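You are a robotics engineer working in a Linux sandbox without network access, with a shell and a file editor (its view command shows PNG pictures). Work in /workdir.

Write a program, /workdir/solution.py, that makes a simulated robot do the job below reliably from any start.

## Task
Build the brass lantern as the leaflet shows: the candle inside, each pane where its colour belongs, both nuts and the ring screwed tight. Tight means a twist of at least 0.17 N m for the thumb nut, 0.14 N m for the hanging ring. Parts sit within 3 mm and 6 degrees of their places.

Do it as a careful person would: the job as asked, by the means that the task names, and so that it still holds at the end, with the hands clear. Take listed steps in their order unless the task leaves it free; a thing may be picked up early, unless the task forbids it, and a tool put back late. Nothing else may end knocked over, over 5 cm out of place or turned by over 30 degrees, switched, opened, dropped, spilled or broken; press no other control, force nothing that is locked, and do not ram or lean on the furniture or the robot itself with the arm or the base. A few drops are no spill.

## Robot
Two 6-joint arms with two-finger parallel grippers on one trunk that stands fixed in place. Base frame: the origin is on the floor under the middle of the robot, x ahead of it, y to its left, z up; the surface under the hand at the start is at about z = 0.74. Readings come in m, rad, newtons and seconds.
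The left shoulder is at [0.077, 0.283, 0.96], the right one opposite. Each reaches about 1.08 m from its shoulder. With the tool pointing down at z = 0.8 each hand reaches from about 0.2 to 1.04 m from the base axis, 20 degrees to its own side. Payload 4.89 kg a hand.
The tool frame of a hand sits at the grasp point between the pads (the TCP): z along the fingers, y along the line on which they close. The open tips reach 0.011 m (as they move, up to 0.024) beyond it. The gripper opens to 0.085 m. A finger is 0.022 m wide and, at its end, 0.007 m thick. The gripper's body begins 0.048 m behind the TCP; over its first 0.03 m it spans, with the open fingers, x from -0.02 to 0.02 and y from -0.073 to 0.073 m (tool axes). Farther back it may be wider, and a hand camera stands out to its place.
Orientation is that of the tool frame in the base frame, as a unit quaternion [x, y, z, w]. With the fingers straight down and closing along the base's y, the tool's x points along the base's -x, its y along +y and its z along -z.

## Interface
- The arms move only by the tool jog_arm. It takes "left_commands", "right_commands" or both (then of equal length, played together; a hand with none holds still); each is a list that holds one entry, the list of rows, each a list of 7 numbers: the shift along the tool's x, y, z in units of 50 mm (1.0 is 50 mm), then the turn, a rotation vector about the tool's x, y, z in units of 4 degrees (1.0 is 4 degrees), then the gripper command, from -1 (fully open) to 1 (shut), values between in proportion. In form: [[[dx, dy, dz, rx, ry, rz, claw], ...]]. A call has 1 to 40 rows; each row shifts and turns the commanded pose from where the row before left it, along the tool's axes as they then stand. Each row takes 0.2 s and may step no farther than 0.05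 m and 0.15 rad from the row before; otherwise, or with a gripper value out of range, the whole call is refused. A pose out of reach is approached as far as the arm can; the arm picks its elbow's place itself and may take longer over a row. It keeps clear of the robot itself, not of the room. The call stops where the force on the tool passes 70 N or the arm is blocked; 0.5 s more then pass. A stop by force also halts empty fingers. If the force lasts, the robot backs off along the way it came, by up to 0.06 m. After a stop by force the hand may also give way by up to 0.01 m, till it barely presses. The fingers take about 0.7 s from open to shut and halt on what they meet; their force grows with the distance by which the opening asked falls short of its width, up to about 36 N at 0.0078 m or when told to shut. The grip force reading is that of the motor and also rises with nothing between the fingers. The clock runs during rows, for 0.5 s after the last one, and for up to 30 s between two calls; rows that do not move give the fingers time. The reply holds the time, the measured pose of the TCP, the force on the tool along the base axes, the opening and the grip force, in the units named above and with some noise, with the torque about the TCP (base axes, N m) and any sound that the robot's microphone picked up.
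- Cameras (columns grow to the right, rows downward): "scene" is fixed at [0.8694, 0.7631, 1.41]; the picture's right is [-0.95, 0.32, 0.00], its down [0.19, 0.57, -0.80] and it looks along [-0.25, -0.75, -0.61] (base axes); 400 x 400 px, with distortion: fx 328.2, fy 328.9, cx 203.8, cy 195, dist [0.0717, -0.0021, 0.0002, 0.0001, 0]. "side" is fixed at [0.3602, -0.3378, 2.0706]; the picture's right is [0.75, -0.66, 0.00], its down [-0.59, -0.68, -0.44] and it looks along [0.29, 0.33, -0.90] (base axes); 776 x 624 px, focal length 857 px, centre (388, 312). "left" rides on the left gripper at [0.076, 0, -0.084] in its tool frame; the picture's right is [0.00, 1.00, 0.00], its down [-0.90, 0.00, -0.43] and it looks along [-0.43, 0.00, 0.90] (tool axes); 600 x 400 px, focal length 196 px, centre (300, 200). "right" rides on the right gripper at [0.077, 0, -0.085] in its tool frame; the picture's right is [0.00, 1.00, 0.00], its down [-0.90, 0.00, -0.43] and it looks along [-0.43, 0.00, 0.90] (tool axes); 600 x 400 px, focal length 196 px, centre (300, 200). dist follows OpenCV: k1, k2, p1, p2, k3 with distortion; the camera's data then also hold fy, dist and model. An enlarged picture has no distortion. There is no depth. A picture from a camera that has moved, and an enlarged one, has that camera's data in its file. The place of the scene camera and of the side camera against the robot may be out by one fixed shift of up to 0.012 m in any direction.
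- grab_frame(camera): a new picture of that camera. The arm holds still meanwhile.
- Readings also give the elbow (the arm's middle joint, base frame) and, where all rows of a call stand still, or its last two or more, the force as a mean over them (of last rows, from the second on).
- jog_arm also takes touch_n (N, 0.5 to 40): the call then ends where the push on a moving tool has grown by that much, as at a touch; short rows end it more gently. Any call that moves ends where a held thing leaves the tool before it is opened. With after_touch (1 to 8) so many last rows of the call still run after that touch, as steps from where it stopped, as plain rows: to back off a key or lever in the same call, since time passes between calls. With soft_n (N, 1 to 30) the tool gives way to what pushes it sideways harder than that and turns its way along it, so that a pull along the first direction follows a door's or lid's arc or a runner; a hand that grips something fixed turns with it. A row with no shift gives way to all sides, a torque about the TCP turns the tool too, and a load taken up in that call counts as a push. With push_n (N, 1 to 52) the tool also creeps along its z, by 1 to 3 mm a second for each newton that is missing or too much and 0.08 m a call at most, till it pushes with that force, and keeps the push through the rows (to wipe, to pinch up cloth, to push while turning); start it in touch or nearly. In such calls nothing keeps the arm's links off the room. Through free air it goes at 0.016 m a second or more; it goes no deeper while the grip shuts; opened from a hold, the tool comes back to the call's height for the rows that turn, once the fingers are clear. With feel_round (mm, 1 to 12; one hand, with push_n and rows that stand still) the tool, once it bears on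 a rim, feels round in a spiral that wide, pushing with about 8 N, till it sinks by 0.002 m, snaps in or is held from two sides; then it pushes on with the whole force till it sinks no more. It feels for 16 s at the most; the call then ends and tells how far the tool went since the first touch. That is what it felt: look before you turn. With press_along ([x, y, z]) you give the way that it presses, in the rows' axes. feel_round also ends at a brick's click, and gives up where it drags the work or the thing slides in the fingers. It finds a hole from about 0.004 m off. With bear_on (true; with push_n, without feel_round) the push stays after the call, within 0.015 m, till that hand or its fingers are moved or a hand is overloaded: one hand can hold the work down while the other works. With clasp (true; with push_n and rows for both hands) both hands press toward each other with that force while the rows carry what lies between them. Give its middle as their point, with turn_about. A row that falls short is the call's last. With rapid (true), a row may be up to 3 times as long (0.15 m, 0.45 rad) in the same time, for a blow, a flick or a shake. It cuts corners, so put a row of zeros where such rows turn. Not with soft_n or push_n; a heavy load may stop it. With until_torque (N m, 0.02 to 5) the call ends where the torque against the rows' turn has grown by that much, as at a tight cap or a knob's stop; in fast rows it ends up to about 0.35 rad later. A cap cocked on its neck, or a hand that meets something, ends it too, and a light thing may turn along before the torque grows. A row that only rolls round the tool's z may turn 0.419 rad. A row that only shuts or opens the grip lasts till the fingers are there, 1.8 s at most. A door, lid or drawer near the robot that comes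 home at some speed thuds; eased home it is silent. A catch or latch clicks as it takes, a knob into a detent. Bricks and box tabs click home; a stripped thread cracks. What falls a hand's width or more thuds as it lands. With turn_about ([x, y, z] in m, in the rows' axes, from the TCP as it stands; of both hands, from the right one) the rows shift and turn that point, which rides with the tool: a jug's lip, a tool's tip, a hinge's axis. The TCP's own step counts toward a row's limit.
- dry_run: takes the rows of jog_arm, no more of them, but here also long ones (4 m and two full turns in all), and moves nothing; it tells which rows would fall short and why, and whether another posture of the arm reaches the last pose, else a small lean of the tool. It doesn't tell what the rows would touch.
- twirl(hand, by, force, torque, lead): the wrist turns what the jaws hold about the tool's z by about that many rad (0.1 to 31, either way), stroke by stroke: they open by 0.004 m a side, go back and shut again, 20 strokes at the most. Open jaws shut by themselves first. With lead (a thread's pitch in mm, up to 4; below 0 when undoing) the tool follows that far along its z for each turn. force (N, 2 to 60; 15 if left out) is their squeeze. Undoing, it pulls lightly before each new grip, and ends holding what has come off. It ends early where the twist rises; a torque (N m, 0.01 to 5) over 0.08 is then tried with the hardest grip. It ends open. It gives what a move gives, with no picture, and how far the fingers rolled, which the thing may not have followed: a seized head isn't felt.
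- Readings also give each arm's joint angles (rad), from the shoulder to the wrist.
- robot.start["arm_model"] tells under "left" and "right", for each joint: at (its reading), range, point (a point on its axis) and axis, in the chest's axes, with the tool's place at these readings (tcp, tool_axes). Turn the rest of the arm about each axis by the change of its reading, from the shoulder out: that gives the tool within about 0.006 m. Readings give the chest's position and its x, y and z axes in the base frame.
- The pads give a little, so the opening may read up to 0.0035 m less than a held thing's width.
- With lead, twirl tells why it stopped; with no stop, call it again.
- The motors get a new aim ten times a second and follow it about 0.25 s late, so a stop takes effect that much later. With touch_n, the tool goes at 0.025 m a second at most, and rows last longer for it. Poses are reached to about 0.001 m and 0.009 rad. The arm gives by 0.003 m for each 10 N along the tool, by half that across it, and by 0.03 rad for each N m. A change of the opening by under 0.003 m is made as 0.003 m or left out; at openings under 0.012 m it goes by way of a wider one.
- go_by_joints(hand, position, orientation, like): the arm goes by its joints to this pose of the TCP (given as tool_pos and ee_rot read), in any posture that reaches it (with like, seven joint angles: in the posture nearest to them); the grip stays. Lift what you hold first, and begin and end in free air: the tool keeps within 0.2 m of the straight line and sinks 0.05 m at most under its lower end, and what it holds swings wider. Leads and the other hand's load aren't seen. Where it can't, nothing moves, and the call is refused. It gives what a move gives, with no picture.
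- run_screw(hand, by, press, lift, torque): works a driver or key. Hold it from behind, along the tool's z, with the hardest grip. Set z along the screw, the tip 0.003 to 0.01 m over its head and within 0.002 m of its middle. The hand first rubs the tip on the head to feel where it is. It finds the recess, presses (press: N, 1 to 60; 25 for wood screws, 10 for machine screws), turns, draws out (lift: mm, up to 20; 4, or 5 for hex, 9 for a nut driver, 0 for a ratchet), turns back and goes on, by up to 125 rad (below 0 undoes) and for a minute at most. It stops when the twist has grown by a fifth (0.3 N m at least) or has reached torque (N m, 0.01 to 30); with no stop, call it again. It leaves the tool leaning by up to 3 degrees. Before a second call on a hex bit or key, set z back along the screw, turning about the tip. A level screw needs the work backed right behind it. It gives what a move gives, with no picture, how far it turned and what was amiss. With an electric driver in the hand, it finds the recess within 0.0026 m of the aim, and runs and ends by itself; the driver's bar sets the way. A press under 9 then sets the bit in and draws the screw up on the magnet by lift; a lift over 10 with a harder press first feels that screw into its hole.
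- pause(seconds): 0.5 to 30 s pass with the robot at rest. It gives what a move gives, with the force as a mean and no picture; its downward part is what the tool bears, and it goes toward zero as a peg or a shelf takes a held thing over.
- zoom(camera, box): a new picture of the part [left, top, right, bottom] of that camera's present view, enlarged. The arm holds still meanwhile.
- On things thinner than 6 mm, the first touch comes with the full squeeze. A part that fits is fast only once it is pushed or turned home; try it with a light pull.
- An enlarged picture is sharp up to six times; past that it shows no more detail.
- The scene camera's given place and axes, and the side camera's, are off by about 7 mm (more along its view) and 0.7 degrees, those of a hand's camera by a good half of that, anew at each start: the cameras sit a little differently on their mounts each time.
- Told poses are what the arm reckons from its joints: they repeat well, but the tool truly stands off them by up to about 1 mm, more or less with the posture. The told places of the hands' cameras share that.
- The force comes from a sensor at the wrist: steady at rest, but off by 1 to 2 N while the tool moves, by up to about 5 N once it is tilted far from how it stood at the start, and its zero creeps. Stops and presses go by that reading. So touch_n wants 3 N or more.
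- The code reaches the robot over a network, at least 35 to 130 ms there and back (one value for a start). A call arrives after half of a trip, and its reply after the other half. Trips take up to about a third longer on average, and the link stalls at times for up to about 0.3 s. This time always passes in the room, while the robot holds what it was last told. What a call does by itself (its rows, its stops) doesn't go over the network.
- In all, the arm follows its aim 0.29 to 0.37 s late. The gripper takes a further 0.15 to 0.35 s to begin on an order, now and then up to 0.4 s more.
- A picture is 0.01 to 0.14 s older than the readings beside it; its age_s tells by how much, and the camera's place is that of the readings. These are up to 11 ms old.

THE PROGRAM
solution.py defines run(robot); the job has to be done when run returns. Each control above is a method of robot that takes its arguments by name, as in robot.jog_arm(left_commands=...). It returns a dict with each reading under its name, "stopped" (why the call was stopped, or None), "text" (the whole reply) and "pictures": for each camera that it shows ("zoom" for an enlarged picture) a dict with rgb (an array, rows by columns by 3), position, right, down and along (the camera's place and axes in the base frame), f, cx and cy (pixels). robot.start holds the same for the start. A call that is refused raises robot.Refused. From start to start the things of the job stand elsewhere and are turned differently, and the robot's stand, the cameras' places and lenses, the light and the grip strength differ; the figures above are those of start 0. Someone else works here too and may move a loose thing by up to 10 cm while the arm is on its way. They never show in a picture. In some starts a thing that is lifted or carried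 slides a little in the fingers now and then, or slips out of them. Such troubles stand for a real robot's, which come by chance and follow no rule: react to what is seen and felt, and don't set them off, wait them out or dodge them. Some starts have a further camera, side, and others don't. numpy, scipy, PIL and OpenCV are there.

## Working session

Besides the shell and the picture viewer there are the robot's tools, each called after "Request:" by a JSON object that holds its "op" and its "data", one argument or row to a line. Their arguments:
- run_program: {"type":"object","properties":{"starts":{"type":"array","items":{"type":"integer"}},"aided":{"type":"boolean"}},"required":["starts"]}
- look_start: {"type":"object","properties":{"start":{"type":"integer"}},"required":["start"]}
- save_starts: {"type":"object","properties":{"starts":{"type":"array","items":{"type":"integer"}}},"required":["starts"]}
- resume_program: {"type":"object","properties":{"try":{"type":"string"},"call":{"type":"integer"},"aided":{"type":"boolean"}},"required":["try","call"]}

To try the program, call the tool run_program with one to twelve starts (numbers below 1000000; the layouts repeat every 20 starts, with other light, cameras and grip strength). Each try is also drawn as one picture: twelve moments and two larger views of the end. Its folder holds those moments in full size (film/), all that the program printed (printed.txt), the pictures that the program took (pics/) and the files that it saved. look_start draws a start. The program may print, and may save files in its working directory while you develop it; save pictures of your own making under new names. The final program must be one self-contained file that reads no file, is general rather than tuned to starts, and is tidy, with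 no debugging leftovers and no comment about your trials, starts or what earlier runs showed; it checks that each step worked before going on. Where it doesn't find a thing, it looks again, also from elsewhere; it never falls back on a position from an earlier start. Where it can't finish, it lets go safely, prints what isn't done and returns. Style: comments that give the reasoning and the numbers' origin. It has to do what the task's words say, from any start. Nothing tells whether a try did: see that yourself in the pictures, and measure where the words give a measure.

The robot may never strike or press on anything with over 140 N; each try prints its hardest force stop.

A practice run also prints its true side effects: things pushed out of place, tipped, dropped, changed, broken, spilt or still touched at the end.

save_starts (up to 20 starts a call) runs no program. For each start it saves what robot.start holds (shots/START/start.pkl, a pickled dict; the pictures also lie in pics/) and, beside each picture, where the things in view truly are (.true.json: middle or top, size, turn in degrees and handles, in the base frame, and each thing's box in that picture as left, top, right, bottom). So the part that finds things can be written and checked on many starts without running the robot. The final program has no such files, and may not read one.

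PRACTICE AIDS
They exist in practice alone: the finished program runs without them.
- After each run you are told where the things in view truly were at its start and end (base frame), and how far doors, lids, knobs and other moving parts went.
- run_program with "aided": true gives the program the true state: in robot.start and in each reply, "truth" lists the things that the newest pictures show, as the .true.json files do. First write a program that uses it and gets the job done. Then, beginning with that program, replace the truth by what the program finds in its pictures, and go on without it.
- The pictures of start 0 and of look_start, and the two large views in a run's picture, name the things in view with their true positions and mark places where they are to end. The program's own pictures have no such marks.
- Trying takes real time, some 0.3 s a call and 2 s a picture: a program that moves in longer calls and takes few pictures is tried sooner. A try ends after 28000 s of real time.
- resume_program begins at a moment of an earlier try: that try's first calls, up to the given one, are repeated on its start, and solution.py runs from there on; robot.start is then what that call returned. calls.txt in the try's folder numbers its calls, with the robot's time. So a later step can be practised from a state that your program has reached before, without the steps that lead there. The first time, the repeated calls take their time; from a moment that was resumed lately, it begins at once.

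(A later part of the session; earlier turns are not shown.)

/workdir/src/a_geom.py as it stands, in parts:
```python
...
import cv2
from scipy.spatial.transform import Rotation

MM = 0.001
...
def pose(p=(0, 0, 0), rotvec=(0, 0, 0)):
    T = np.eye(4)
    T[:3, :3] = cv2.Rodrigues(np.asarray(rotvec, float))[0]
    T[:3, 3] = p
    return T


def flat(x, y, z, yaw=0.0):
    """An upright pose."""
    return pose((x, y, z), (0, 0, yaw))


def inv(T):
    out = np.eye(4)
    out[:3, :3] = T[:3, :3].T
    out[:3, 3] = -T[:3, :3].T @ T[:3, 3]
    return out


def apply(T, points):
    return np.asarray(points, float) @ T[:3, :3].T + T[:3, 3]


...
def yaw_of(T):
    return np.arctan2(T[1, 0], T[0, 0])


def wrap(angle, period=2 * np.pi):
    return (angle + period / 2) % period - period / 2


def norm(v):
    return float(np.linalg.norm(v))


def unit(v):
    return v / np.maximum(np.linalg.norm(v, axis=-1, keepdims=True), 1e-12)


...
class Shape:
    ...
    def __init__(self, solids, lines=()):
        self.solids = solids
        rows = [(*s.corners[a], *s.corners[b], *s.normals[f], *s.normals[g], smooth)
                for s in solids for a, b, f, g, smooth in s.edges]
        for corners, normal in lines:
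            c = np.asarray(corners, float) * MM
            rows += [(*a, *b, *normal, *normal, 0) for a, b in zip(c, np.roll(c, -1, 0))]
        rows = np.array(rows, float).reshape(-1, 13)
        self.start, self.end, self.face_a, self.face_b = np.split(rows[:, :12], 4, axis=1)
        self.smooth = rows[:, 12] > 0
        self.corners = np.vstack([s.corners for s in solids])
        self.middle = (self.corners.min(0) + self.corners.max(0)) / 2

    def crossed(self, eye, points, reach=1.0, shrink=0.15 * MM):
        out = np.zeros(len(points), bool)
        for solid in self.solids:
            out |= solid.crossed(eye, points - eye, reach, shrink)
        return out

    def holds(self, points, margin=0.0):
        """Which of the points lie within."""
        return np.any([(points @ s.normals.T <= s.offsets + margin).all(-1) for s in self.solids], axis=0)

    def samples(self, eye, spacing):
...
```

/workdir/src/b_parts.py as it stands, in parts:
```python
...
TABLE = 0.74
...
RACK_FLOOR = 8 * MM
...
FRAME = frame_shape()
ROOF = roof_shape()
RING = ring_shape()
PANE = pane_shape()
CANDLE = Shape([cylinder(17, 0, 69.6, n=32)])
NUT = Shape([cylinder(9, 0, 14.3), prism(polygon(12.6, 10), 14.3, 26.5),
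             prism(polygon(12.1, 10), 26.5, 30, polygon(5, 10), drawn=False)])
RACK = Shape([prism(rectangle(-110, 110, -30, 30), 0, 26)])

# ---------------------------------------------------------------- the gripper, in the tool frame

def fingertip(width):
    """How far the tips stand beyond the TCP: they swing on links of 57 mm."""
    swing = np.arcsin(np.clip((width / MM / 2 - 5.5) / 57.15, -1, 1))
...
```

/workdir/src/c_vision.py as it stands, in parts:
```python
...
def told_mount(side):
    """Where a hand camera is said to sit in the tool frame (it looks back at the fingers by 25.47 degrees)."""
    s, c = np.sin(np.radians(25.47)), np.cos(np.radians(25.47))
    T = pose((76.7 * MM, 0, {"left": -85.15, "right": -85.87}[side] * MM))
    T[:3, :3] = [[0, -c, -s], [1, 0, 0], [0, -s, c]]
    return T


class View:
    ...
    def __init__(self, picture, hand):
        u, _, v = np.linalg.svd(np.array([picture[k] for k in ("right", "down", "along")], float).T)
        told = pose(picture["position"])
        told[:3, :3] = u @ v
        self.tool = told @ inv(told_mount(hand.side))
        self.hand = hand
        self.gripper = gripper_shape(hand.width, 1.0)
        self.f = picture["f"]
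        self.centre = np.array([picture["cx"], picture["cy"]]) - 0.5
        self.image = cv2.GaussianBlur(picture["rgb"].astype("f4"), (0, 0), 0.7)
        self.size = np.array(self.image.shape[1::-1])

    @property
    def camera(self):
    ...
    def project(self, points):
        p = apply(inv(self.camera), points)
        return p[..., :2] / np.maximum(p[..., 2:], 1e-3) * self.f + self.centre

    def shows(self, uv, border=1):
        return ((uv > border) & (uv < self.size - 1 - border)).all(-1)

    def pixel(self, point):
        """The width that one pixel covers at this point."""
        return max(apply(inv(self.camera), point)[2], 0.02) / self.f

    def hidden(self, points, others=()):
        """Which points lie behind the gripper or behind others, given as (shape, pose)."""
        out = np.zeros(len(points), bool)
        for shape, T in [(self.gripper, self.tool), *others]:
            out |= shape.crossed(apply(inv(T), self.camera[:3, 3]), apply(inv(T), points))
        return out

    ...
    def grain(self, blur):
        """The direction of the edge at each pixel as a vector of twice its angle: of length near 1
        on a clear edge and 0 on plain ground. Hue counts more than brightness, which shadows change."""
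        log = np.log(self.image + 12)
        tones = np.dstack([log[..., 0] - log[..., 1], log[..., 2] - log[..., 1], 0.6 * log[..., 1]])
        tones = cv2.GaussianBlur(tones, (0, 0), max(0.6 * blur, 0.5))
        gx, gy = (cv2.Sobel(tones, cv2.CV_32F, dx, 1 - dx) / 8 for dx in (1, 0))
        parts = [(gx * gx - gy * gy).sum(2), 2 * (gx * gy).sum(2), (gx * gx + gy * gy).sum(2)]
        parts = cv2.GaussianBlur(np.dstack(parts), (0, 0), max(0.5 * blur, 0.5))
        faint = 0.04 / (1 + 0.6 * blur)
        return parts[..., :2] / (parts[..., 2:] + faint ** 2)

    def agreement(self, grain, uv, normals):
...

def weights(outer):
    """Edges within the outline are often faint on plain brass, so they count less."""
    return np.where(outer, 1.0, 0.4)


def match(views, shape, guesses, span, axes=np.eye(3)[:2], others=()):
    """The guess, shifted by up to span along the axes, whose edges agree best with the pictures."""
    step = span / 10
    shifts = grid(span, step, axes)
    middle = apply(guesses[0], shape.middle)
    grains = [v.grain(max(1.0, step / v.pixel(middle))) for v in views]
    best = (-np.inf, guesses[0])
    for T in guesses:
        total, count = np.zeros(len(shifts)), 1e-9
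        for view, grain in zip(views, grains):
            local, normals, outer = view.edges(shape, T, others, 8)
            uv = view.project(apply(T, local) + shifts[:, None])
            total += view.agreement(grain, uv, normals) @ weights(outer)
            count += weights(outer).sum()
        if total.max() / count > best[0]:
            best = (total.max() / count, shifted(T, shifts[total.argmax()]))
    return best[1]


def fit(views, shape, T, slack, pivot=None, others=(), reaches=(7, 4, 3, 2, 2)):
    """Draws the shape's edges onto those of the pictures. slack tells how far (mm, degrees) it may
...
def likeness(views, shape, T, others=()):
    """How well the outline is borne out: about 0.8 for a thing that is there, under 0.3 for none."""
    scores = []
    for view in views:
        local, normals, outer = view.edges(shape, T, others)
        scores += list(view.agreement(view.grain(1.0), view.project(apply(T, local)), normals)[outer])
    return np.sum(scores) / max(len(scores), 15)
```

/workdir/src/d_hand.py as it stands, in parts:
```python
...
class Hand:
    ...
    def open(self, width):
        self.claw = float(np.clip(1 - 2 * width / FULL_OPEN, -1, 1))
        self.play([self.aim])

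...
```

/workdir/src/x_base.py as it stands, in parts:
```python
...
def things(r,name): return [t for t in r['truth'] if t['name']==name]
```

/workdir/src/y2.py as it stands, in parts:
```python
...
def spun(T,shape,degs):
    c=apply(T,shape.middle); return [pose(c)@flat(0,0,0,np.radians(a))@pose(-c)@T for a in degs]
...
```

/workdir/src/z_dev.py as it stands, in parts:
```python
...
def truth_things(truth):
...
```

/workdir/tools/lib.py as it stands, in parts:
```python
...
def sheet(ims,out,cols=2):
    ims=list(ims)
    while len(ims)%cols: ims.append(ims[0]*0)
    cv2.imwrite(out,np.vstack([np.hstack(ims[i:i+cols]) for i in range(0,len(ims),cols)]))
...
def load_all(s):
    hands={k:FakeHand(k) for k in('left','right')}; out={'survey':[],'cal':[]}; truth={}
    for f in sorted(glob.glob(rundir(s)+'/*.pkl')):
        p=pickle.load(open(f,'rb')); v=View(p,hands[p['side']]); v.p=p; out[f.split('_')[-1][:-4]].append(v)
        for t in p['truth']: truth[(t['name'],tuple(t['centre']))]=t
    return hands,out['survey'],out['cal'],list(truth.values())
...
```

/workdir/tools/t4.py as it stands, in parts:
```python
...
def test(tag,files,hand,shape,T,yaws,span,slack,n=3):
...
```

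```bash
cd /workdir; python3 - <<'E'
s=open('src/b_parts.py').read()
s=s.replace('''

# ---------------------------------------------------------------- the gripper, in the tool frame
''','''

def lying(middle, height, tilt=90):
    """A part on its side, its x axis level, with this point of its z axis (mm) at this height."""
    return pose((0, 0, height * MM), (np.radians(tilt), 0, 0)) @ pose((0, 0, -middle * MM))


class Kind:
    """A sort of thing. It looks the same every `period` degrees. `rests` lists the ways it can rest
    on the table, each with two heights (mm) at which its outline is telling. `grip` is its width
    between the fingers when upright and how far down the tips go; `side_grip` its width and the
    middle of the pads when it lies, and how far down the tips of a second hand can then go (mm)."""

    def __init__(self, name, shape, period, rests, grip=None, side_grip=None):
        self.name, self.shape, self.rests = name, shape, rests
        self.period = np.radians(period)
        self.grip = grip and np.array(grip) * MM
        self.side_grip = side_grip and np.array(side_grip) * MM

    def turns(self):
        return [flat(0, 0, 0, a) for a in np.arange(0, 2 * np.pi - 1e-6, self.period)]


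UPRIGHT = np.eye(4)
frame = Kind("frame", FRAME, 180, [(UPRIGHT, (12, 132))])
rack = Kind("rack", RACK, 180, [(UPRIGHT, (8, 20))])
roof = Kind("roof", ROOF, 180, [(UPRIGHT, (2, 30))], (24, 58))
candle = Kind("candle", CANDLE, 15, [(UPRIGHT, (12, 58)), (lying(35, 17), (12, 22))], (34, 50), (34, 20, 50))
pane = Kind("pane", PANE, 180, [(lying(54, 2), (1, 3))], (4, 84), (48, 35, 84))
nut = Kind("nut", NUT, 36, [(UPRIGHT, (12, 20)), (lying(15, 12), (8, 16))], (24, 12), (18, 2, 15))
# The ring lies on the rim of its boss and the far side of its hoop.
ring = Kind("ring", RING, 180, [(UPRIGHT, (5, 30)), (lying(24, 8, 105.6), (7, 12))], (5.3, 13), (26, 2, 24))


class Thing:
    def __init__(self, kind, T, colour=None):
        self.kind, self.pose, self.colour = kind, T, colour

    @property
    def middle(self):
        return apply(self.pose, self.kind.shape.middle)

    @property
    def upright(self):
        return self.pose[2, 2] > 0.9


def outlines(things):
    """The things in the form in which the picture routines take what may hide an edge."""
    return [(t.kind.shape, t.pose) for t in things]


# ---------------------------------------------------------------- the gripper, in the tool frame
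''')
open('src/b_parts.py','w').write(s)
s=open('src/c_vision.py').read()
s=s.replace('''def weights(outer):''','''def spun(T, shape, degrees):
    """The pose, turned by each of these angles about the vertical through the shape's middle."""
    middle = apply(T, shape.middle)
    return [flat(*middle, np.radians(a)) @ pose(-middle) @ T for a in degrees]


def weights(outer):''')
open('src/c_vision.py','w').write(s)
E
cat > src/e_survey.py <<'E'


# ---------------------------------------------------------------- a plan of the table

CELL = 3 * MM
PLAN = np.stack(np.meshgrid(np.arange(0.3, 1.14, CELL), np.arange(-0.72, 0.84, CELL), indexing="ij"), -1)


# Hues are log(red / green) and log(blue / green), less those of the table.
def bare(red, blue):
    return np.hypot(red / 0.17, blue / 0.09) < 1


def covered(red, blue):
    return ~bare(red, blue)


def coloured(red, blue):
    """Neither table nor white paper."""
    return covered(red, blue) & ~bare(red - 0.2, 1.5 * (blue - 0.02))


GLASS = {"red": lambda red, blue: (red > 0.75) & (blue < 0.1),
         "green": lambda red, blue: (red < -0.25) & (blue < -0.1),
         "blue": lambda red, blue: blue > 0.3}


def distance_to(mask):
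    return cv2.distanceTransform((~mask).astype("u1"), cv2.DIST_L2, 5) * CELL


class Survey:
    """Wide pictures from several places. Where none of them shows bare table, something stands."""

    def __init__(self, views):
        self.views = views
        self.layers = []
        rows, columns = np.mgrid[2:400:4, 2:600:4]
        for view in views:
            log = np.log(view.image + 12)
            rays = np.c_[(np.c_[columns.ravel(), rows.ravel()] - view.centre) / view.f, np.ones(rows.size)]
            fingers = view.hidden(apply(view.camera, 0.25 * rays)).reshape(rows.shape).astype("u1")
            shown = 1 - cv2.resize(cv2.dilate(fingers, np.ones((7, 7))), (600, 400))
            self.layers.append(np.dstack([log[..., 0] - log[..., 1], log[..., 2] - log[..., 1], shown]).astype("f4"))
        # Each camera has its own colour cast. Most of what lies straight ahead of the robot is table.
        ahead = self.level(0)[:, (abs(PLAN[..., 0] - 0.72) < 0.17) & (abs(PLAN[..., 1]) < 0.5)]
        for view, layer in zip(views, self.layers):
            cells = ahead[[v.hand is view.hand for v in views]]
            layer[..., :2] -= np.median(cells[cells[..., 2] > 0.99][:, :2], axis=0)
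        self.bare = cv2.morphologyEx((self.share(0, bare) > 0.3).astype("u1"), cv2.MORPH_OPEN, np.ones((5, 5))) > 0
        _, labels = cv2.connectedComponents(self.bare.astype("u1"))
        largest = labels == np.bincount(labels[self.bare]).argmax()
        table = cv2.fillConvexPoly(np.zeros(labels.shape, "u1"), cv2.convexHull(cv2.findNonZero(largest.astype("u1"))), 1)
        self.table = distance_to(table == 0) > 0.012

    def level(self, height):
        """For each picture and each cell of the plan, this high over the table: the two hues, and
        whether the picture shows the place."""
        (x, y), out = PLAN[0, 0], []
        to_base = np.array([[0, CELL, x], [CELL, 0, y], [0, 0, TABLE + height], [0, 0, 1]])
        for view, layer in zip(self.views, self.layers):
            lens = np.array([[view.f, 0, view.centre[0]], [0, view.f, view.centre[1]], [0, 0, 1]])
            out.append(cv2.warpPerspective(layer, lens @ inv(view.camera)[:3] @ to_base, PLAN.shape[1::-1],
                                           flags=cv2.INTER_LINEAR | cv2.WARP_INVERSE_MAP))
        return np.array(out)

    def share(self, height, test):
        """The share of the pictures in which each cell's hues pass the test."""
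        red, blue, shown = np.moveaxis(self.level(height), -1, 0)
        return (test(red, blue) & (shown > 0.99)).sum(0) / np.maximum((shown > 0.99).sum(0), 1)

    def footprints(self, things, margin):
        mask = np.zeros(PLAN.shape[:2], "u1")
        for thing in things:
            cells = (apply(thing.pose, thing.kind.shape.corners)[:, :2] - PLAN[0, 0]) / CELL
            low = apply(thing.pose, thing.kind.shape.corners)[:, 2] < TABLE + 0.11
            cv2.fillConvexPoly(mask, cv2.convexHull(np.rint(cells[low, ::-1]).astype("i4")), 1)
        return distance_to(mask > 0) <= margin

    def guesses(self, kind, rest, heights, known):
        """For each cell: how well the kind's cross-sections, with clear table round them, fit there
        (0 to 1), and at which yaw. The known things are left out."""
        reach = np.linalg.norm(apply(rest, kind.shape.corners)[:, :2], axis=1).max()
        n = int(reach / CELL) + 6
        near = np.stack(np.meshgrid(*[np.arange(-n, n + 1) * CELL] * 2, indexing="ij"), -1)
        yaws = np.arange(0, kind.period if rest is UPRIGHT else 2 * np.pi, max(0.09, 2 * CELL / reach))
        unknown = self.table & ~self.footprints(known, 2 * CELL)
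        scores = 0
        for height in np.array(heights) * MM:
            filled = (np.clip(2 * self.share(height, coloured) - 1, 0, 1) * unknown).astype("f4")
            inside = kind.shape.holds(apply(inv(rest), np.dstack([near, np.full(near.shape[:2], height)])))
            rim = abs(distance_to(inside) - 3 * CELL) < 1.5 * CELL
            kernel = inside / inside.sum() - rim / rim.sum()
            kernels = [cv2.warpAffine(kernel, cv2.getRotationMatrix2D((n, n), np.degrees(a), 1), kernel.shape) for a in yaws]
            scores = scores + np.array([cv2.filter2D(filled, -1, k) for k in kernels]) / len(heights)
        return scores.max(0), yaws[scores.argmax(0)]

    def colour(self, T, others):
        """The colour of the glass of a pane at T, or None."""
        points = apply(T, [(x, 0, z) for x in (-0.01, 0, 0.01) for z in np.arange(0.03, 0.1, 0.01)])
        hues = []
        for view, layer in zip(self.views, self.layers):
            uv = view.project(points)
            column, row = np.rint(uv[view.shows(uv) & ~view.hidden(points, others)]).astype(int).T
            hues += list(layer[row, column])
        red, blue, _ = np.reshape(hues, (-1, 3)).T
        votes = {name: test(red, blue).sum() for name, test in GLASS.items()}
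        best = max(votes, key=votes.get)
        self.votes = {k: round(v / max(len(red), 1), 2) for k, v in votes.items()}
        return best if votes[best] > 0.2 * len(red) else None


def peaks(scores, least, apart):
    """The cells of the highest scores, best first and this far from each other."""
    scores = scores.copy()
    while scores.max() > least:
        cell = np.unravel_index(scores.argmax(), scores.shape)
        yield cell
        scores[np.linalg.norm(PLAN - PLAN[cell], axis=2) < apart] = 0


def settle(views, kind, T, others, span=0.01, degrees=(-8, -4, 0, 4, 8)):
    """The pose near T, on the table, that the pictures bear out best, and how well they do."""
    T = match(views, kind.shape, spun(T, kind.shape, degrees), span, others=others)
    T = fit(views, kind.shape, T, (4, 4, 0, 0, 0, 4), others=others, reaches=(4, 3, 2, 2))
    return likeness(views, kind.shape, T, others), T


def calibrate(hand, views, T):
    """Sets the hand's camera mount by pictures of the frame from three sides, and gives the frame's pose.
    The told mount is some 4 mm and 0.4 degrees out, which is more than the grooves allow."""
    marks, seen = FRAME.corners[::7], []
    for view in views:
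        own = match([view], FRAME, spun(T, FRAME, (-4, 0, 4)), 0.02)
        own = fit([view], FRAME, own, (10, 10, 10, 1, 1, 5), reaches=(10, 7, 4, 3, 2, 2))
        seen.append(view.project(apply(own, marks)))

    def misses(x):
        """x: the change of the mount and of the frame's place, in mm and mrad."""
        hand.mount = told_mount(hand.side) @ pose(x[:3] * MM, x[3:6] * MM)
        points = apply(T @ flat(x[6] * MM, x[7] * MM, 0, x[8] * MM), marks)
        return np.r_[np.ravel([v.project(points) - uv for v, uv in zip(views, seen)]), 0.3 * x[:6]]

    x = least_squares(misses, np.zeros(9)).x
    return misses(x).std(), T @ flat(x[6] * MM, x[7] * MM, 0, x[8] * MM)
E
sed -i 's/^from scipy.spatial.transform import Rotation/from scipy.optimize import least_squares\nfrom scipy.spatial import cKDTree\nfrom scipy.spatial.transform import Rotation/' src/a_geom.py
cat > /tmp/t.py <<'E'
exec(open('/workdir/tools/lib.py').read())
import sys
def place(cell,yaws,rest): return flat(*PLAN[cell],TABLE,yaws[cell])@rest
def err(kind,T,W):
    c=[(norm((apply(T,kind.shape.middle)-apply(U,sh.middle))[:2]),U) for n,sh,U in W if n.split()[-1]==kind.name]; d,U=min(c,key=lambda c:c[0])
    return f'{d*1000:.1f}mm/{np.degrees(wrap(yaw_of(T)-yaw_of(U),kind.period)):.0f}' if abs(U[2,2]-T[2,2])<.1 else 'WRONGREST'
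for s in map(int,sys.argv[1:]):
    hands,S,C,tr=load_all(s); W=truth_things(tr); t=time.time(); sv=Survey(S); known=[]; line=f'{s}: '
    for kind,n in((frame,1),(roof,1),(rack,2)):
        sc,yaws=sv.guesses(kind,*kind.rests[0],known)
        for k,cell in enumerate(peaks(sc,.3,.12)):
            if k>=n+1: break
            q,T=settle(S,kind,place(cell,yaws,UPRIGHT),outlines(known)); line+=f'{kind.name} {sc[cell]:.2f} q{q:.2f} {err(kind,T,W)}, '
            if k<n:
                if kind is frame:
                    for h in hands.values(): r,T=calibrate(h,[v for v in C if v.hand is h],T); line+=f'cal {r:.2f} '
                known.append(Thing(kind,T))
    print(line,f'{time.time()-t:.1f}s'); line='    '
    for r in known[2:4]:
        for x in(-.075,0,.075):
            T=r.pose@flat(x,0,RACK_FLOOR); c=sv.colour(T,outlines(known)); line+=f'{c} {list(sv.votes.values())} q{likeness(S,PANE,T,outlines(known)):.2f}, '.replace('np.float64',''); known.append(Thing(pane,T,c))
    print(line)
    hyp=[(k,r,sv.guesses(k,r,h,known)) for k in(candle,nut,ring,pane) for r,h in k.rests]; best=np.max([g[0] for _,_,g in hyp],0)
    for cell in peaks(best,.3,.035):
        res=[]
        for k,r,(sc,yaws) in hyp:
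            m=np.where(np.linalg.norm(PLAN-PLAN[cell],axis=2)<.015,sc,0); c=np.unravel_index(m.argmax(),m.shape)
            if m[c]<.5*best[cell]: continue
            q,T=settle(S,k,place(c,yaws,r),outlines(known),.005,(0,) if r is UPRIGHT and k is not ring else (-16,0,16)); res.append((q,f"{k.name}{'' if r is UPRIGHT else 'L'} {m[c]:.2f} q{q:.2f}",err(k,T,W)))
        res.sort(reverse=True); print('      ',res[0][2],' | '.join(r[1] for r in res[:3]))
    print(f'    {time.time()-t:.1f}s')
E
(python3 /tmp/t.py 20 21 22 23 24 > /tmp/o1 2>&1 &  python3 /tmp/t.py 28 33 36 38 39 > /tmp/o2 2>&1; wait); cat /tmp/o1 /tmp/o2
```

```text
Still running in the background as job /tmp/bash_jobs.1000/a2b6826e2fb1 (pid 3027).
```

```bash
cat /tmp/o1 /tmp/o2 | cut -c1-250 | head -80; ps aux | grep t.py | head
```

```text
20: frame 0.59 q0.73 2.6mm/2, cal 0.30 cal 0.24 frame 0.41 q0.05 300.0mm/-9, roof 0.65 q0.87 0.5mm/0, roof 0.49 q0.06 163.8mm/-33, rack 0.60 q0.82 1.2mm/-0, rack 0.53 q0.82 1.5mm/-0, rack 0.35 q0.10 353.6mm/2,  15.6s
    green [(0.0), (0.46), (0.0)] q0.72, blue [(0.0), (0.0), (0.62)] q0.76, red [(0.68), (0.0), (0.0)] q0.69, blue [(0.0), (0.0), (0.73)] q0.76, red [(0.83), (0.0), (0.0)] q0.76, green [(0.0), (0.54), (0.0)] q0.78, 
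       0.8mm/-5 nut 0.89 q0.88 | nutL 0.85 q0.53 | ring 0.47 q0.27
       0.5mm/18 nut 0.89 q0.87 | nutL 0.84 q0.43 | ringL 0.62 q0.18
       0.8mm/-4 candle 0.79 q0.86 | nutL 0.73 q0.24 | ring 0.61 q0.23
       1.6mm/-8 ringL 0.76 q0.60 | nut 0.71 q0.34 | nutL 0.72 q0.31
       WRONGREST candleL 0.38 q0.28 | nutL 0.76 q0.23 | candle 0.41 q0.22
       WRONGREST candleL 0.58 q0.26 | nut 0.64 q0.09 | ringL 0.55 q0.01
       414.4mm/-4 candle 0.49 q0.27 | ring 0.38 q0.22 | nut 0.72 q0.19
       WRONGREST ring 0.55 q0.29 | nutL 0.71 q0.27 | candleL 0.62 q0.26
       616.5mm/-4 candle 0.42 q0.37 | candleL 0.68 q0.32 | ringL 0.49 q0.25
       WRONGREST candleL 0.64 q0.60 | candle 0.35 q0.29 | ring 0.38 q0.24
       WRONGREST nutL 0.47 q0.18 | candleL 0.32 q0.12 | nut 0.62 q0.07
       WRONGREST candleL 0.47 q0.19 | paneL 0.48 q0.12 | nut 0.61 q0.06
       WRONGREST candleL 0.41 q0.26 | paneL 0.34 q0.21 | ringL 0.45 q0.19
       1012.8mm/-4 candle 0.38 q0.10 | nutL 0.57 q0.09 | candleL 0.60 q0.08
       WRONGREST ring 0.51 q0.21 | nut 0.46 q0.20 | ringL 0.43 q0.17
       WRONGREST ring 0.51 q0.32 | ringL 0.46 q0.25 | candle 0.52 q0.23
       WRONGREST ring 0.34 q0.12 | nutL 0.55 q0.09 | candle 0.33 q0.04
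       WRONGREST nutL 0.56 q0.17 | ring 0.41 q0.11 | nut 0.44 q0.01
       WRONGREST nutL 0.55 q0.00 | candleL 0.55 q-0.01 | candle 0.34 q-0.04
       288.8mm/-3 ringL 0.44 q0.32 | paneL 0.30 q0.26 | candleL 0.30 q0.22
       672.2mm/-50 ringL 0.49 q0.07 | nutL 0.53 q0.03 | candle 0.33 q-0.08
       WRONGREST ring 0.40 q0.19 | candle 0.42 q0.13 | nut 0.49 q0.08
       WRONGREST ring 0.40 q0.15 | nutL 0.55 q0.13 | candleL 0.49 q0.10
       WRONGREST ring 0.34 q0.18 | candleL 0.56 q0.06 | ringL 0.48 q-0.00
       WRONGREST paneL 0.47 q0.06 | nutL 0.53 q0.06 | ringL 0.45 q0.06
       775.2mm/-5 nut 0.52 q0.03 | nutL 0.49 q0.02 | ringL 0.52 q-0.08
       WRONGREST paneL 0.41 q0.26 | ring 0.52 q0.15 | candleL 0.43 q0.15
       569.6mm/-5 nut 0.45 q0.17 | nutL 0.49 q0.05 | ringL 0.51 q-0.00
       WRONGREST nutL 0.44 q0.13 | ringL 0.50 q0.00 | ring 0.41 q-0.01
       477.3mm/-14 nut 0.48 q0.08 | nutL 0.45 q0.06 | ring 0.41 q0.05
       WRONGREST candleL 0.59 q0.36 | nut 0.35 q0.33 | ring 0.45 q0.19
       669.9mm/-50 ringL 0.41 q-0.01 | candle 0.33 q-0.02 | nutL 0.39 q-0.05
       WRONGREST nutL 0.39 q0.03 | ring 0.30 q-0.01 | ringL 0.42 q-0.02
       979.0mm/-4 candle 0.31 q-0.01 | ringL 0.28 q-0.03 | ring 0.30 q-0.05
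       WRONGREST ring 0.44 q0.08 | candle 0.26 q-0.16
       WRONGREST ring 0.44 q0.04 | candle 0.23 q0.01
       WRONGREST nutL 0.47 q0.42 | nut 0.45 q0.35 | candleL 0.30 q0.31
       WRONGREST ring 0.36 q0.10 | nutL 0.32 q0.04 | ringL 0.45 q-0.02
       WRONGREST ring 0.43 q0.07 | candle 0.27 q-0.10
       WRONGREST nutL 0.39 q0.03 | ringL 0.36 q0.02 | candleL 0.33 q-0.02
       607.1mm/-4 candle 0.34 q0.31 | candleL 0.53 q0.23 | ring 0.27 q0.21
       WRONGREST ring 0.26 q0.17 | candle 0.27 q-0.01 | nut 0.40 q-0.01
       WRONGREST ring 0.30 q0.04 | ringL 0.31 q-0.01 | candleL 0.32 q-0.03
       WRONGREST ring 0.36 q0.03 | candle 0.38 q-0.09
       WRONGREST ring 0.41 q-0.02 | candle 0.25 q-0.05
       673.1mm/44 ringL 0.37 q0.03 | candleL 0.44 q0.02 | nutL 0.39 q0.00
       WRONGREST candleL 0.21 q0.44 | paneL 0.25 q0.42 | nut 0.36 q0.31
       WRONGREST candleL 0.28 q0.03 | nutL 0.29 q-0.00 | ringL 0.22 q-0.02
       WRONGREST paneL 0.40 q0.18 | nutL 0.47 q0.15 | candleL 0.24 q0.12
       WRONGREST candleL 0.23 q0.20 | nut 0.23 q0.16 | ringL 0.26 q0.11
       WRONGREST nutL 0.33 q0.19 | candleL 0.20 q0.13 | paneL 0.23 q0.11
       WRONGREST ring 0.34 q-0.04
       381.6mm/-4 candle 0.34 q0.09
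       WRONGREST paneL 0.18 q0.30 | nutL 0.31 q0.26 | ringL 0.42 q0.19
       WRONGREST ring 0.23 q0.30 | nut 0.23 q0.15 | nutL 0.28 q0.11
       WRONGREST ring 0.33 q-0.02
       WRONGREST nutL 0.21 q0.57 | ring 0.19 q0.42 | ringL 0.33 q0.28
       WRONGREST candleL 0.21 q0.19 | nutL 0.26 q0.15 | ringL 0.41 q0.11
       200.2mm/18 ringL 0.41 q0.03 | ring 0.22 q0.03 | nutL 0.20 q-0.01
       WRONGREST ring 0.26 q0.01 | nutL 0.19 q-0.02 | candle 0.32 q-0.06
       16.9mm/-4 candle 0.32 q0.29 | candleL 0.50 q0.28 | nut 0.34 q0.16
       812.1mm/-4 candle 0.33 q0.01
       13.6mm/-4 candle 0.35 q0.25 | candleL 0.42 q0.20 | nutL 0.23 q0.12
       WRONGREST candleL 0.23 q0.05 | nutL 0.21 q-0.01 | ringL 0.20 q-0.03
       328.0mm/-35 ringL 0.30 q0.21 | ring 0.31 q0.19 | nut 0.30 q0.16
       690.8mm/-5 nut 0.26 q0.25 | candle 0.17 q0.12 | nutL 0.29 q0.11
       WRONGREST ring 0.33 q0.02 | nut 0.24 q-0.11 | candle 0.29 q-0.11
       204.5mm/53 ringL 0.21 q0.06 | candle 0.30 q0.04 | paneL 0.16 q0.02
    174.8s
21: frame 0.53 q0.68 9.2mm/1, cal 0.26 cal 0.22 frame 0.39 q0.11 271.4mm/-72, roof 0.64 q0.90 0.4mm/-0, roof 0.54 q0.10 202.5mm/12, rack 0.64 q0.85 1.6mm/0, rack 0.56 q0.82 1.9mm/0, rack 0.43 q0.21 454.2mm/-18,  15.3s
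    None [(0.0), (0.14), (0.0)] q0.70, blue [(0.0), (0.0), (0.33)] q0.70, red [(0.42), (0.0), (0.0)] q0.78, blue [(0.0), (0.0), (0.81)] q0.77, red [(0.65), (0.0), (0.0)] q0.78, green [(0.0), (0.41), (0.0)] q0.80, 
       0.6mm/-0 nut 0.90 q0.84 | nutL 0.87 q0.44 | ring 0.46 q0.26
       1.0mm/12 nut 0.89 q0.86 | nutL 0.84 q0.47 | ring 0.46 q0.24
       0.9mm/7 candle 0.84 q0.89 | ring 0.59 q0.33 | candleL 0.66 q0.30
       WRONGREST nutL 0.79 q0.22 | nut 0.65 q0.15 | candleL 0.44 q0.12
       1.1mm/-0 ringL 0.77 q0.64 | nut 0.64 q0.28 | nutL 0.70 q0.21
       413.1mm/7 candle 0.49 q0.25 | nut 0.72 q0.21 | nutL 0.54 q0.09
       WRONGREST candleL 0.50 q0.17 | nutL 0.67 q0.13 | ring 0.45 q0.10
agent     3169  0.0  0.0   4320  2652 ?        S    04:52   0:00 grep t.py
```

```bash
pkill -f /tmp/t.py; cd /workdir; cat > /tmp/t2.py <<'E'
exec(open('/workdir/tools/lib.py').read())
ims=[]
for s in (20,28,33,39,24,22):
    hands,S,C,tr=load_all(s); sv=Survey(S); W=truth_things(tr); K={k.name:k for k in(frame,roof,rack)}
    known=[Thing(K[n],T) for n,sh,T in W if n in K]
    a=sv.share(.008,covered); c=np.clip(2*sv.share(.012,coloured)-1,0,1)*(sv.table&~sv.footprints(known,.006)); n=(sv.level(0)[...,2]>.99).sum(0)
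    im=(np.dstack([a*.5,c,np.where(sv.table,0,.4)+(n<2)*.5])*255).astype('u1'); ims.append(im[::-1,::-1])
sheet(ims,'v/a.png',2)
E
python3 /tmp/t2.py
```

```text
(no output)
```

View /workdir/v/a.png

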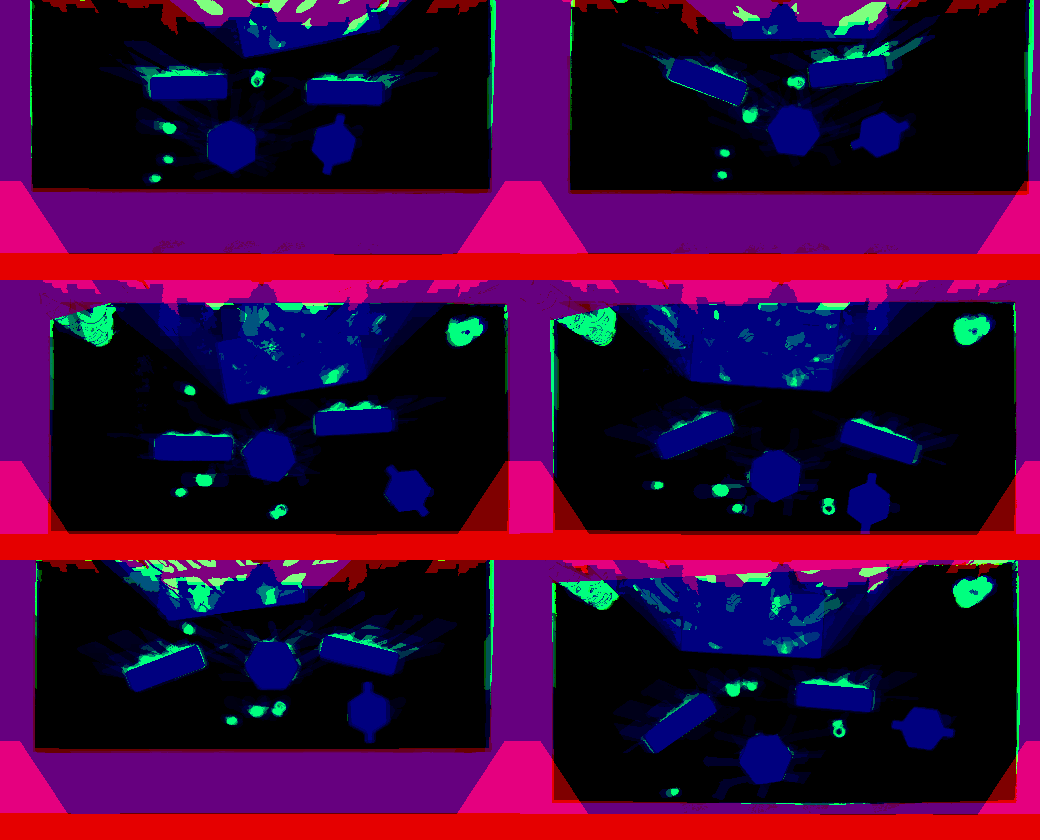

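```bash
cd /workdir; python3 - <<'E'
s=open('src/a_geom.py').read()
s=s.replace('''        self.middle = (self.corners.min(0) + self.corners.max(0)) / 2

    def crossed(self, eye, points, reach=1.0, shrink=0.15 * MM):
        out = np.zeros(len(points), bool)
        for solid in self.solids:
            out |= solid.crossed(eye, points - eye, reach, shrink)
        return out
''','''        self.middle = (self.corners.min(0) + self.corners.max(0)) / 2
        self.radius = np.linalg.norm(self.corners - self.middle, axis=1).max()
        self.skin = np.vstack([s.skin() for s in solids]) if skin else None

    def crossed(self, eye, points, reach=1.0, shrink=0.15 * MM):
        rays = points - eye
        out = np.linalg.norm(np.cross(unit(rays), self.middle - eye), axis=1) < self.radius
        if out.any():
            out[out] = np.any([s.crossed(eye, rays[out], reach, shrink) for s in self.solids], axis=0)
        return out
''').replace("        self.skin = np.vstack([s.skin() for s in solids]) if skin else None\n","")
s=s.replace('''    def holds(self, points, margin=0.0):
        """Which of the points lie within."""
        return np.any([(points @ s.normals.T <= s.offsets + margin).all(-1) for s in self.solids], axis=0)
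''','''    def holds(self, points):
        """Which of the points lie within."""
        return np.any([(points @ s.normals.T <= s.offsets).all(-1) for s in self.solids], axis=0)
''')
open('src/a_geom.py','w').write(s)
s=open('src/c_vision.py').read()
s=s.replace('''        self.size = np.array(self.image.shape[1::-1])
''','''        self.size = np.array(self.image.shape[1::-1])
        self.grains = {}
''')
s=s.replace('''        log = np.log(self.image + 12)
        tones''','''        if blur in self.grains:
            return self.grains[blur]
        log = np.log(self.image + 12)
        tones''')
s=s.replace('''        return parts[..., :2] / (parts[..., 2:] + faint ** 2)
''','''        self.grains[blur] = parts[..., :2] / (parts[..., 2:] + faint ** 2)
        return self.grains[blur]
''')
s=s.replace("v.grain(max(1.0, step / v.pixel(middle)))","v.grain(max(1, round(step / v.pixel(middle))))").replace("view.grain(1.0)","view.grain(1)")
open('src/c_vision.py','w').write(s)
s=open('src/e_survey.py').read()
a=s.index('def coloured'); b=s.index('def distance_to')
s=s[:a]+'''# Brass and wood lie at red 0.25 to 0.7 and blue under -0.4.
GLASS = {"red": lambda red, blue: (red > 0.75) & (blue < 0.1),
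         "green": lambda red, blue: (red < 0.1) & (blue < -0.15),
         "blue": lambda red, blue: blue > 0.3}


'''+s[b:]
a=s.index('        self.bare = cv2'); b=s.index('    def level')
s=s[:a]+'''        self.bare = self.share(0, bare) > 0.3
        self.bulky = self.thicker_than(0.2)

'''+s[b:]
a=s.index('    def footprints'); b=s.index('    def colour')
s=s[:a]+'''    def thicker_than(self, width):
        """The cells that belong to covered patches at least this wide: leaflet, tins, floor."""
        return distance_to(distance_to(self.share(0.01, covered) < 0.7) > width / 2) < width / 2 + 3 * CELL

    def hide(self, thing):
        """Blanks a thing that is accounted for, so that what lies behind it is judged by other pictures."""
        for view, layer in zip(self.views, self.layers):
            mask = np.zeros(layer.shape[:2], "u1")
            for solid in thing.kind.shape.solids:
                uv = np.clip(view.project(apply(thing.pose, solid.corners)), -1e4, 1e4)
                cv2.fillConvexPoly(mask, cv2.convexHull(np.rint(uv).astype("i4")), 1)
            layer[cv2.dilate(mask, np.ones((5, 5))) > 0, 2] = 0

    def guesses(self, kind, rest, heights):
        """For each cell: how well the kind's cross-sections, with clear table round them, fit there
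        (0 to 1), and at which yaw."""
        reach = np.linalg.norm(apply(rest, kind.shape.corners)[:, :2], axis=1).max()
        n = int(reach / CELL) + 6
        near = np.stack(np.meshgrid(*[np.arange(-n, n + 1) * CELL] * 2, indexing="ij"), -1)
        yaws = np.arange(0, kind.period if rest is UPRIGHT else 2 * np.pi, max(0.09, 2 * CELL / reach))
        turns = [cv2.getRotationMatrix2D((n, n), np.degrees(a), 1) for a in yaws]
        scores = 0
        for height in np.array(heights) * MM:
            filled = np.clip(2 * self.share(height, covered) - 1, 0, 1).astype("f4")
            inside = kind.shape.holds(apply(inv(rest), np.dstack([near, np.full(near.shape[:2], height)])))
            rim = abs(distance_to(inside) - 3 * CELL) < 1.5 * CELL
            kernel = inside / inside.sum() - rim / rim.sum()
            scores = scores + np.array([cv2.filter2D(filled, -1, cv2.warpAffine(kernel, M, kernel.shape)) for M in turns])
        return scores.max(0) / len(heights) * ~self.bulky, yaws[scores.argmax(0)]

    def find(self, wanted, known):
        """Looks for the wanted kinds (a list, with repeats) and adds what it finds to the known things.
        Cross-sections tell where to look; the edges there tell what it is and how it rests."""
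        wanted = list(wanted)
        options = [(kind, rest, *self.guesses(kind, rest, heights)) for kind in set(wanted) for rest, heights in kind.rests]
        spots = np.max([scores for _, _, scores, _ in options], axis=0) if wanted else None
        for _ in range(len(wanted) + 4):
            if not wanted or spots.max() < 0.3:
                break
            away = np.linalg.norm(PLAN - PLAN[np.unravel_index(spots.argmax(), spots.shape)], axis=2)
            results = []
            for kind, rest, scores, yaws in options:
                cell = np.unravel_index((scores * (away < 0.015)).argmax(), away.shape)
                if kind in wanted and scores[cell] > 0.5 * spots.max():
                    guess = flat(*PLAN[cell], TABLE, yaws[cell]) @ rest
                    results.append((*settle(self.views, kind, guess, outlines(known)), kind))
            quality, T, kind = max(results, key=lambda r: r[0], default=(0, None, None))
            TRACE('spot', round(spots.max(), 2), PLAN[np.unravel_index(spots.argmax(), spots.shape)], [(k.name, round(T[2, 2]), round(float(q), 2)) for q, T, k in results])
            spots[away < min(kind.shape.radius for kind in wanted) + 0.01] = 0
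            if quality > 0.45:
                known.append(Thing(kind, T, self.colour(T, outlines(known)) if kind is pane else None))
                wanted.remove(kind)
                self.hide(known[-1])
                spots[np.linalg.norm(PLAN - known[-1].middle[:2], axis=2) < kind.shape.radius] = 0

    def find_panes(self, known):
        """Adds the panes that stand in the racks, whose three slots are 75 mm apart."""
        for T in [t.pose @ flat(x, 0, RACK_FLOOR) for t in known if t.kind is rack for x in (-0.075, 0, 0.075)]:
            others = outlines(known)
            leaning = fit(self.views, PANE, T, (1, 1, 0, 3, 1, 0), T, others, (3, 2, 2))
            TRACE('pane', round(float(likeness(self.views, PANE, leaning, others)), 2), self.colour(T, others), self.votes)
            if likeness(self.views, PANE, leaning, others) > 0.45:
                known.append(Thing(pane, T, self.colour(T, others)))
                self.hide(known[-1])

'''+s[b:]
s=s.replace("""        best = max(votes, key=votes.get)
        self.votes = {k: round(v / max(len(red), 1), 2) for k, v in votes.items()}
        return best if votes[best] > 0.2 * len(red) else None
""","""        self.votes = [round(float(v / max(len(red), 1)), 2) for k, v in votes.items()]  #DEV
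        return max(votes, key=votes.get)
""").replace('"""The colour of the glass of a pane at T, or None."""','"""The colour of the glass of a pane at T."""')
a=s.index('def peaks'); b=s.index('def settle')
s=s[:a]+s[b:]
s=s.replace('''def settle(views, kind, T, others, span=0.01, degrees=(-8, -4, 0, 4, 8)):
    """The pose near T, on the table, that the pictures bear out best, and how well they do."""
    T = match(views, kind.shape, spun(T, kind.shape, degrees), span, others=others)
''','''def settle(views, kind, T, others):
    """The pose near T, on the table, that the pictures bear out best, and how well they do."""
    views = [v for v in views if v.shows(v.project(apply(T, kind.shape.middle)))]
    step = np.degrees(4 * MM / kind.shape.radius)
    T = match(views, kind.shape, spun(T, kind.shape, step * np.arange(-2, 3)), 0.008, others=others)
''')
open('src/e_survey.py','w').write(s)
E
echo "def TRACE(*a): pass" >> tools/lib.py
cat > /tmp/t.py <<'E'
exec(open('/workdir/tools/lib.py').read())
import sys
V=sys.argv[1]=='v'
def TRACE(*a):
    if V: print('     ',*a)
def err(t,W):
    kind,T=t.kind,t.pose
    c=[(norm((apply(T,kind.shape.middle)-apply(U,sh.middle))[:2]),U,n) for n,sh,U in W if n.split()[-1]==kind.name]; d,U,n=min(c,key=lambda c:c[0])
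    if kind is pane: return f'{d*1000:.0f}'+('' if n.split()[0]==t.colour else 'WRONGCOLOUR')
    return f'{kind.name} {d*1000:.1f}/{np.degrees(wrap(yaw_of(T)-yaw_of(U),kind.period if t.upright else 2*np.pi)):.0f}' if abs(U[2,2]-T[2,2])<.1 else 'WRONGREST'
for s in map(int,sys.argv[2:]):
    hands,S,C,tr=load_all(s); W=truth_things(tr); t=[time.time()]; sv=Survey(S); known=[]
    sv.find([frame],known); t.append(time.time())
    for h in hands.values(): r,known[0].pose=calibrate(h,[v for v in C if v.hand is h],known[0].pose)
    t.append(time.time()); sv=Survey(S); sv.hide(known[0])
    sv.find([roof],known); sv.find([rack,rack],known); sv.find_panes(known); t.append(time.time())
    sv.bulky=sv.thicker_than(.066); sv.find([candle,nut,nut,ring],known); t.append(time.time())
    print(s,len(known),' '.join(err(k,W) for k in known),np.diff(t).round(1),flush=True)
E
(timeout 500 python3 /tmp/t.py v 20 21 > /tmp/o1 2>&1 &  timeout 500 python3 /tmp/t.py v 28 33 > /tmp/o2 2>&1; wait); cat /tmp/o1 /tmp/o2
```

```text
      spot 0.59 [0.7  0.14] [('frame', 1, 0.71)]
      spot 0.65 [ 0.71 -0.17] [('roof', 1, 0.86)]
      spot 0.59 [ 0.86 -0.2 ] [('rack', 1, 0.82)]
      spot 0.53 [0.87 0.27] [('rack', 1, 0.81)]
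      pane 0.76 green [0.0, 0.52, 0.0]
      pane 0.77 blue [0.0, 0.0, 0.61]
      pane 0.68 red [0.68, 0.0, 0.0]
      pane 0.77 blue [0.0, 0.0, 0.72]
      pane 0.77 red [0.83, 0.0, 0.0]
      pane 0.79 green [0.0, 0.69, 0.0]
      spot 0.89 [0.66 0.33] [('ring', 1, 0.23), ('ring', 0, 0.08), ('nut', 1, 0.86), ('nut', 0, 0.45)]
      spot 0.88 [0.6  0.37] [('ring', 1, 0.25), ('ring', 0, 0.22), ('nut', 1, 0.89), ('nut', 0, 0.43)]
      spot 0.82 [0.75 0.33] [('ring', 1, 0.24), ('ring', 0, 0.16), ('candle', 1, 0.87), ('candle', 0, 0.29)]
      spot 0.76 [0.9  0.06] [('ring', 1, 0.1), ('ring', 0, 0.59)]
20 14 frame 1.3/0 roof 0.6/0 rack 1.1/-0 rack 1.2/-0 1 1 1 1 1 1 nut 0.7/-15 nut 0.6/-8 candle 0.8/2 ring 2.1/-2 [3.  4.9 2.7 4.5]
      spot 0.53 [0.69 0.06] [('frame', 1, 0.67)]
      spot 0.64 [ 0.63 -0.2 ] [('roof', 1, 0.91)]
      spot 0.66 [ 0.76 -0.72] [('rack', 1, 0.38)]
      spot 0.65 [ 0.64 -0.72] [('rack', 1, 0.45)]
      spot 0.65 [ 0.81 -0.18] [('rack', 1, 0.85)]
      pane 0.0 red [0.25, 0.0, 0.0]
      pane 0.05 red [0.26, 0.0, 0.0]
      pane -0.1 red [0.15, 0.0, 0.0]
      pane 0.67 green [0.0, 0.2, 0.0]
      pane 0.7 blue [0.0, 0.0, 0.33]
      pane 0.79 red [0.42, 0.0, 0.0]
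      spot 0.9 [0.61 0.21] [('ring', 1, 0.09), ('ring', 0, 0.16), ('nut', 1, 0.87), ('nut', 0, 0.42)]
      spot 0.89 [0.66 0.41] [('ring', 1, 0.22), ('ring', 0, 0.13), ('nut', 1, 0.86), ('nut', 0, 0.48)]
      spot 0.84 [0.54 0.22] [('ring', 1, 0.27), ('ring', 0, 0.2), ('candle', 1, 0.89), ('candle', 0, 0.32)]
      spot 0.77 [ 0.64 -0.1 ] [('ring', 1, 0.1), ('ring', 0, 0.6)]
21 11 frame 0.2/0 roof 0.4/-0 rack 573.4/73 rack 1.5/0 2 2 2 nut 0.5/13 nut 0.5/-1 candle 0.9/7 ring 1.4/9 [2.7 4.8 2.6 4.1]
      spot 0.55 [0.74 0.02] [('frame', 1, 0.75)]
      spot 0.61 [ 0.74 -0.25] [('roof', 1, 0.89)]
      spot 0.62 [ 0.68 -0.72] [('rack', 1, 0.42)]
      spot 0.58 [ 0.81 -0.72] [('rack', 1, 0.42)]
      spot 0.58 [0.89 0.27] [('rack', 1, 0.83)]
      spot 0.53 [ 0.94 -0.72] [('rack', 1, 0.42)]
      spot 0.51 [ 0.92 -0.14] [('rack', 1, 0.86)]
      pane 0.83 blue [0.0, 0.0, 0.55]
      pane 0.77 red [0.51, 0.0, 0.0]
      pane 0.65 green [0.0, 0.54, 0.0]
      pane 0.64 green [0.0, 0.8, 0.0]
      pane 0.78 blue [0.0, 0.0, 0.96]
      pane 0.77 red [0.7, 0.0, 0.0]
      spot 0.91 [0.62 0.23] [('ring', 0, 0.11), ('nut', 1, 0.85), ('nut', 0, 0.36)]
      spot 0.9 [0.68 0.22] [('ring', 1, 0.28), ('ring', 0, 0.15), ('nut', 1, 0.81), ('nut', 0, 0.39)]
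      spot 0.83 [0.79 0.15] [('ring', 1, 0.3), ('ring', 0, 0.13), ('candle', 1, 0.85), ('candle', 0, 0.21)]
      spot 0.71 [0.89 0.01] [('ring', 1, 0.21), ('ring', 0, 0.58)]
28 14 frame 1.0/-0 roof 0.7/-1 rack 0.7/0 rack 0.3/0 0 1 0 1 0 0 nut 0.6/-11 nut 1.1/-15 candle 0.7/7 ring 0.7/9 [2.9 5.1 2.9 4.5]
      spot 0.55 [0.61 0.03] [('frame', 1, 0.79)]
      spot 0.6 [ 0.51 -0.39] [('roof', 1, 0.93)]
      spot 0.74 [ 0.49 -0.72] [('rack', 1, 0.53)]
      spot 0.69 [ 0.72 -0.72] [('rack', 1, 0.38)]
      spot 0.65 [ 0.86 -0.72] [('rack', 1, 0.39)]
      spot 0.65 [ 0.71 -0.22] [('rack', 1, 0.88)]
      pane 0.26 red [0.0, 0.0, 0.0]
      pane -0.01 red [0.25, 0.0, 0.0]
      pane -0.08 red [0.25, 0.0, 0.0]
      pane 0.76 green [0.0, 0.32, 0.0]
      pane 0.75 blue [0.0, 0.0, 0.35]
      pane 0.75 red [0.42, 0.0, 0.0]
      spot 0.88 [0.5  0.29] [('ring', 1, 0.21), ('ring', 0, 0.12), ('nut', 1, 0.85), ('nut', 0, 0.48)]
      spot 0.87 [0.81 0.27] [('ring', 1, 0.31), ('ring', 0, 0.04), ('nut', 1, 0.86), ('nut', 0, 0.6)]
      spot 0.79 [0.54 0.22] [('ring', 1, 0.2), ('ring', 0, 0.17), ('candle', 1, 0.91), ('candle', 0, 0.36)]
      spot 0.75 [ 0.76 -0.26] [('ring', 1, 0.37), ('ring', 0, 0.09)]
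      spot 0.72 [0.44 0.01] [('ring', 1, 0.32), ('ring', 0, 0.68)]
33 11 frame 0.8/0 roof 0.9/-0 rack 552.9/87 rack 0.7/0 1 1 1 nut 1.1/-3 nut 1.0/8 candle 0.9/-3 ring 1.2/-6 [2.6 4.8 2.4 3.9]
```

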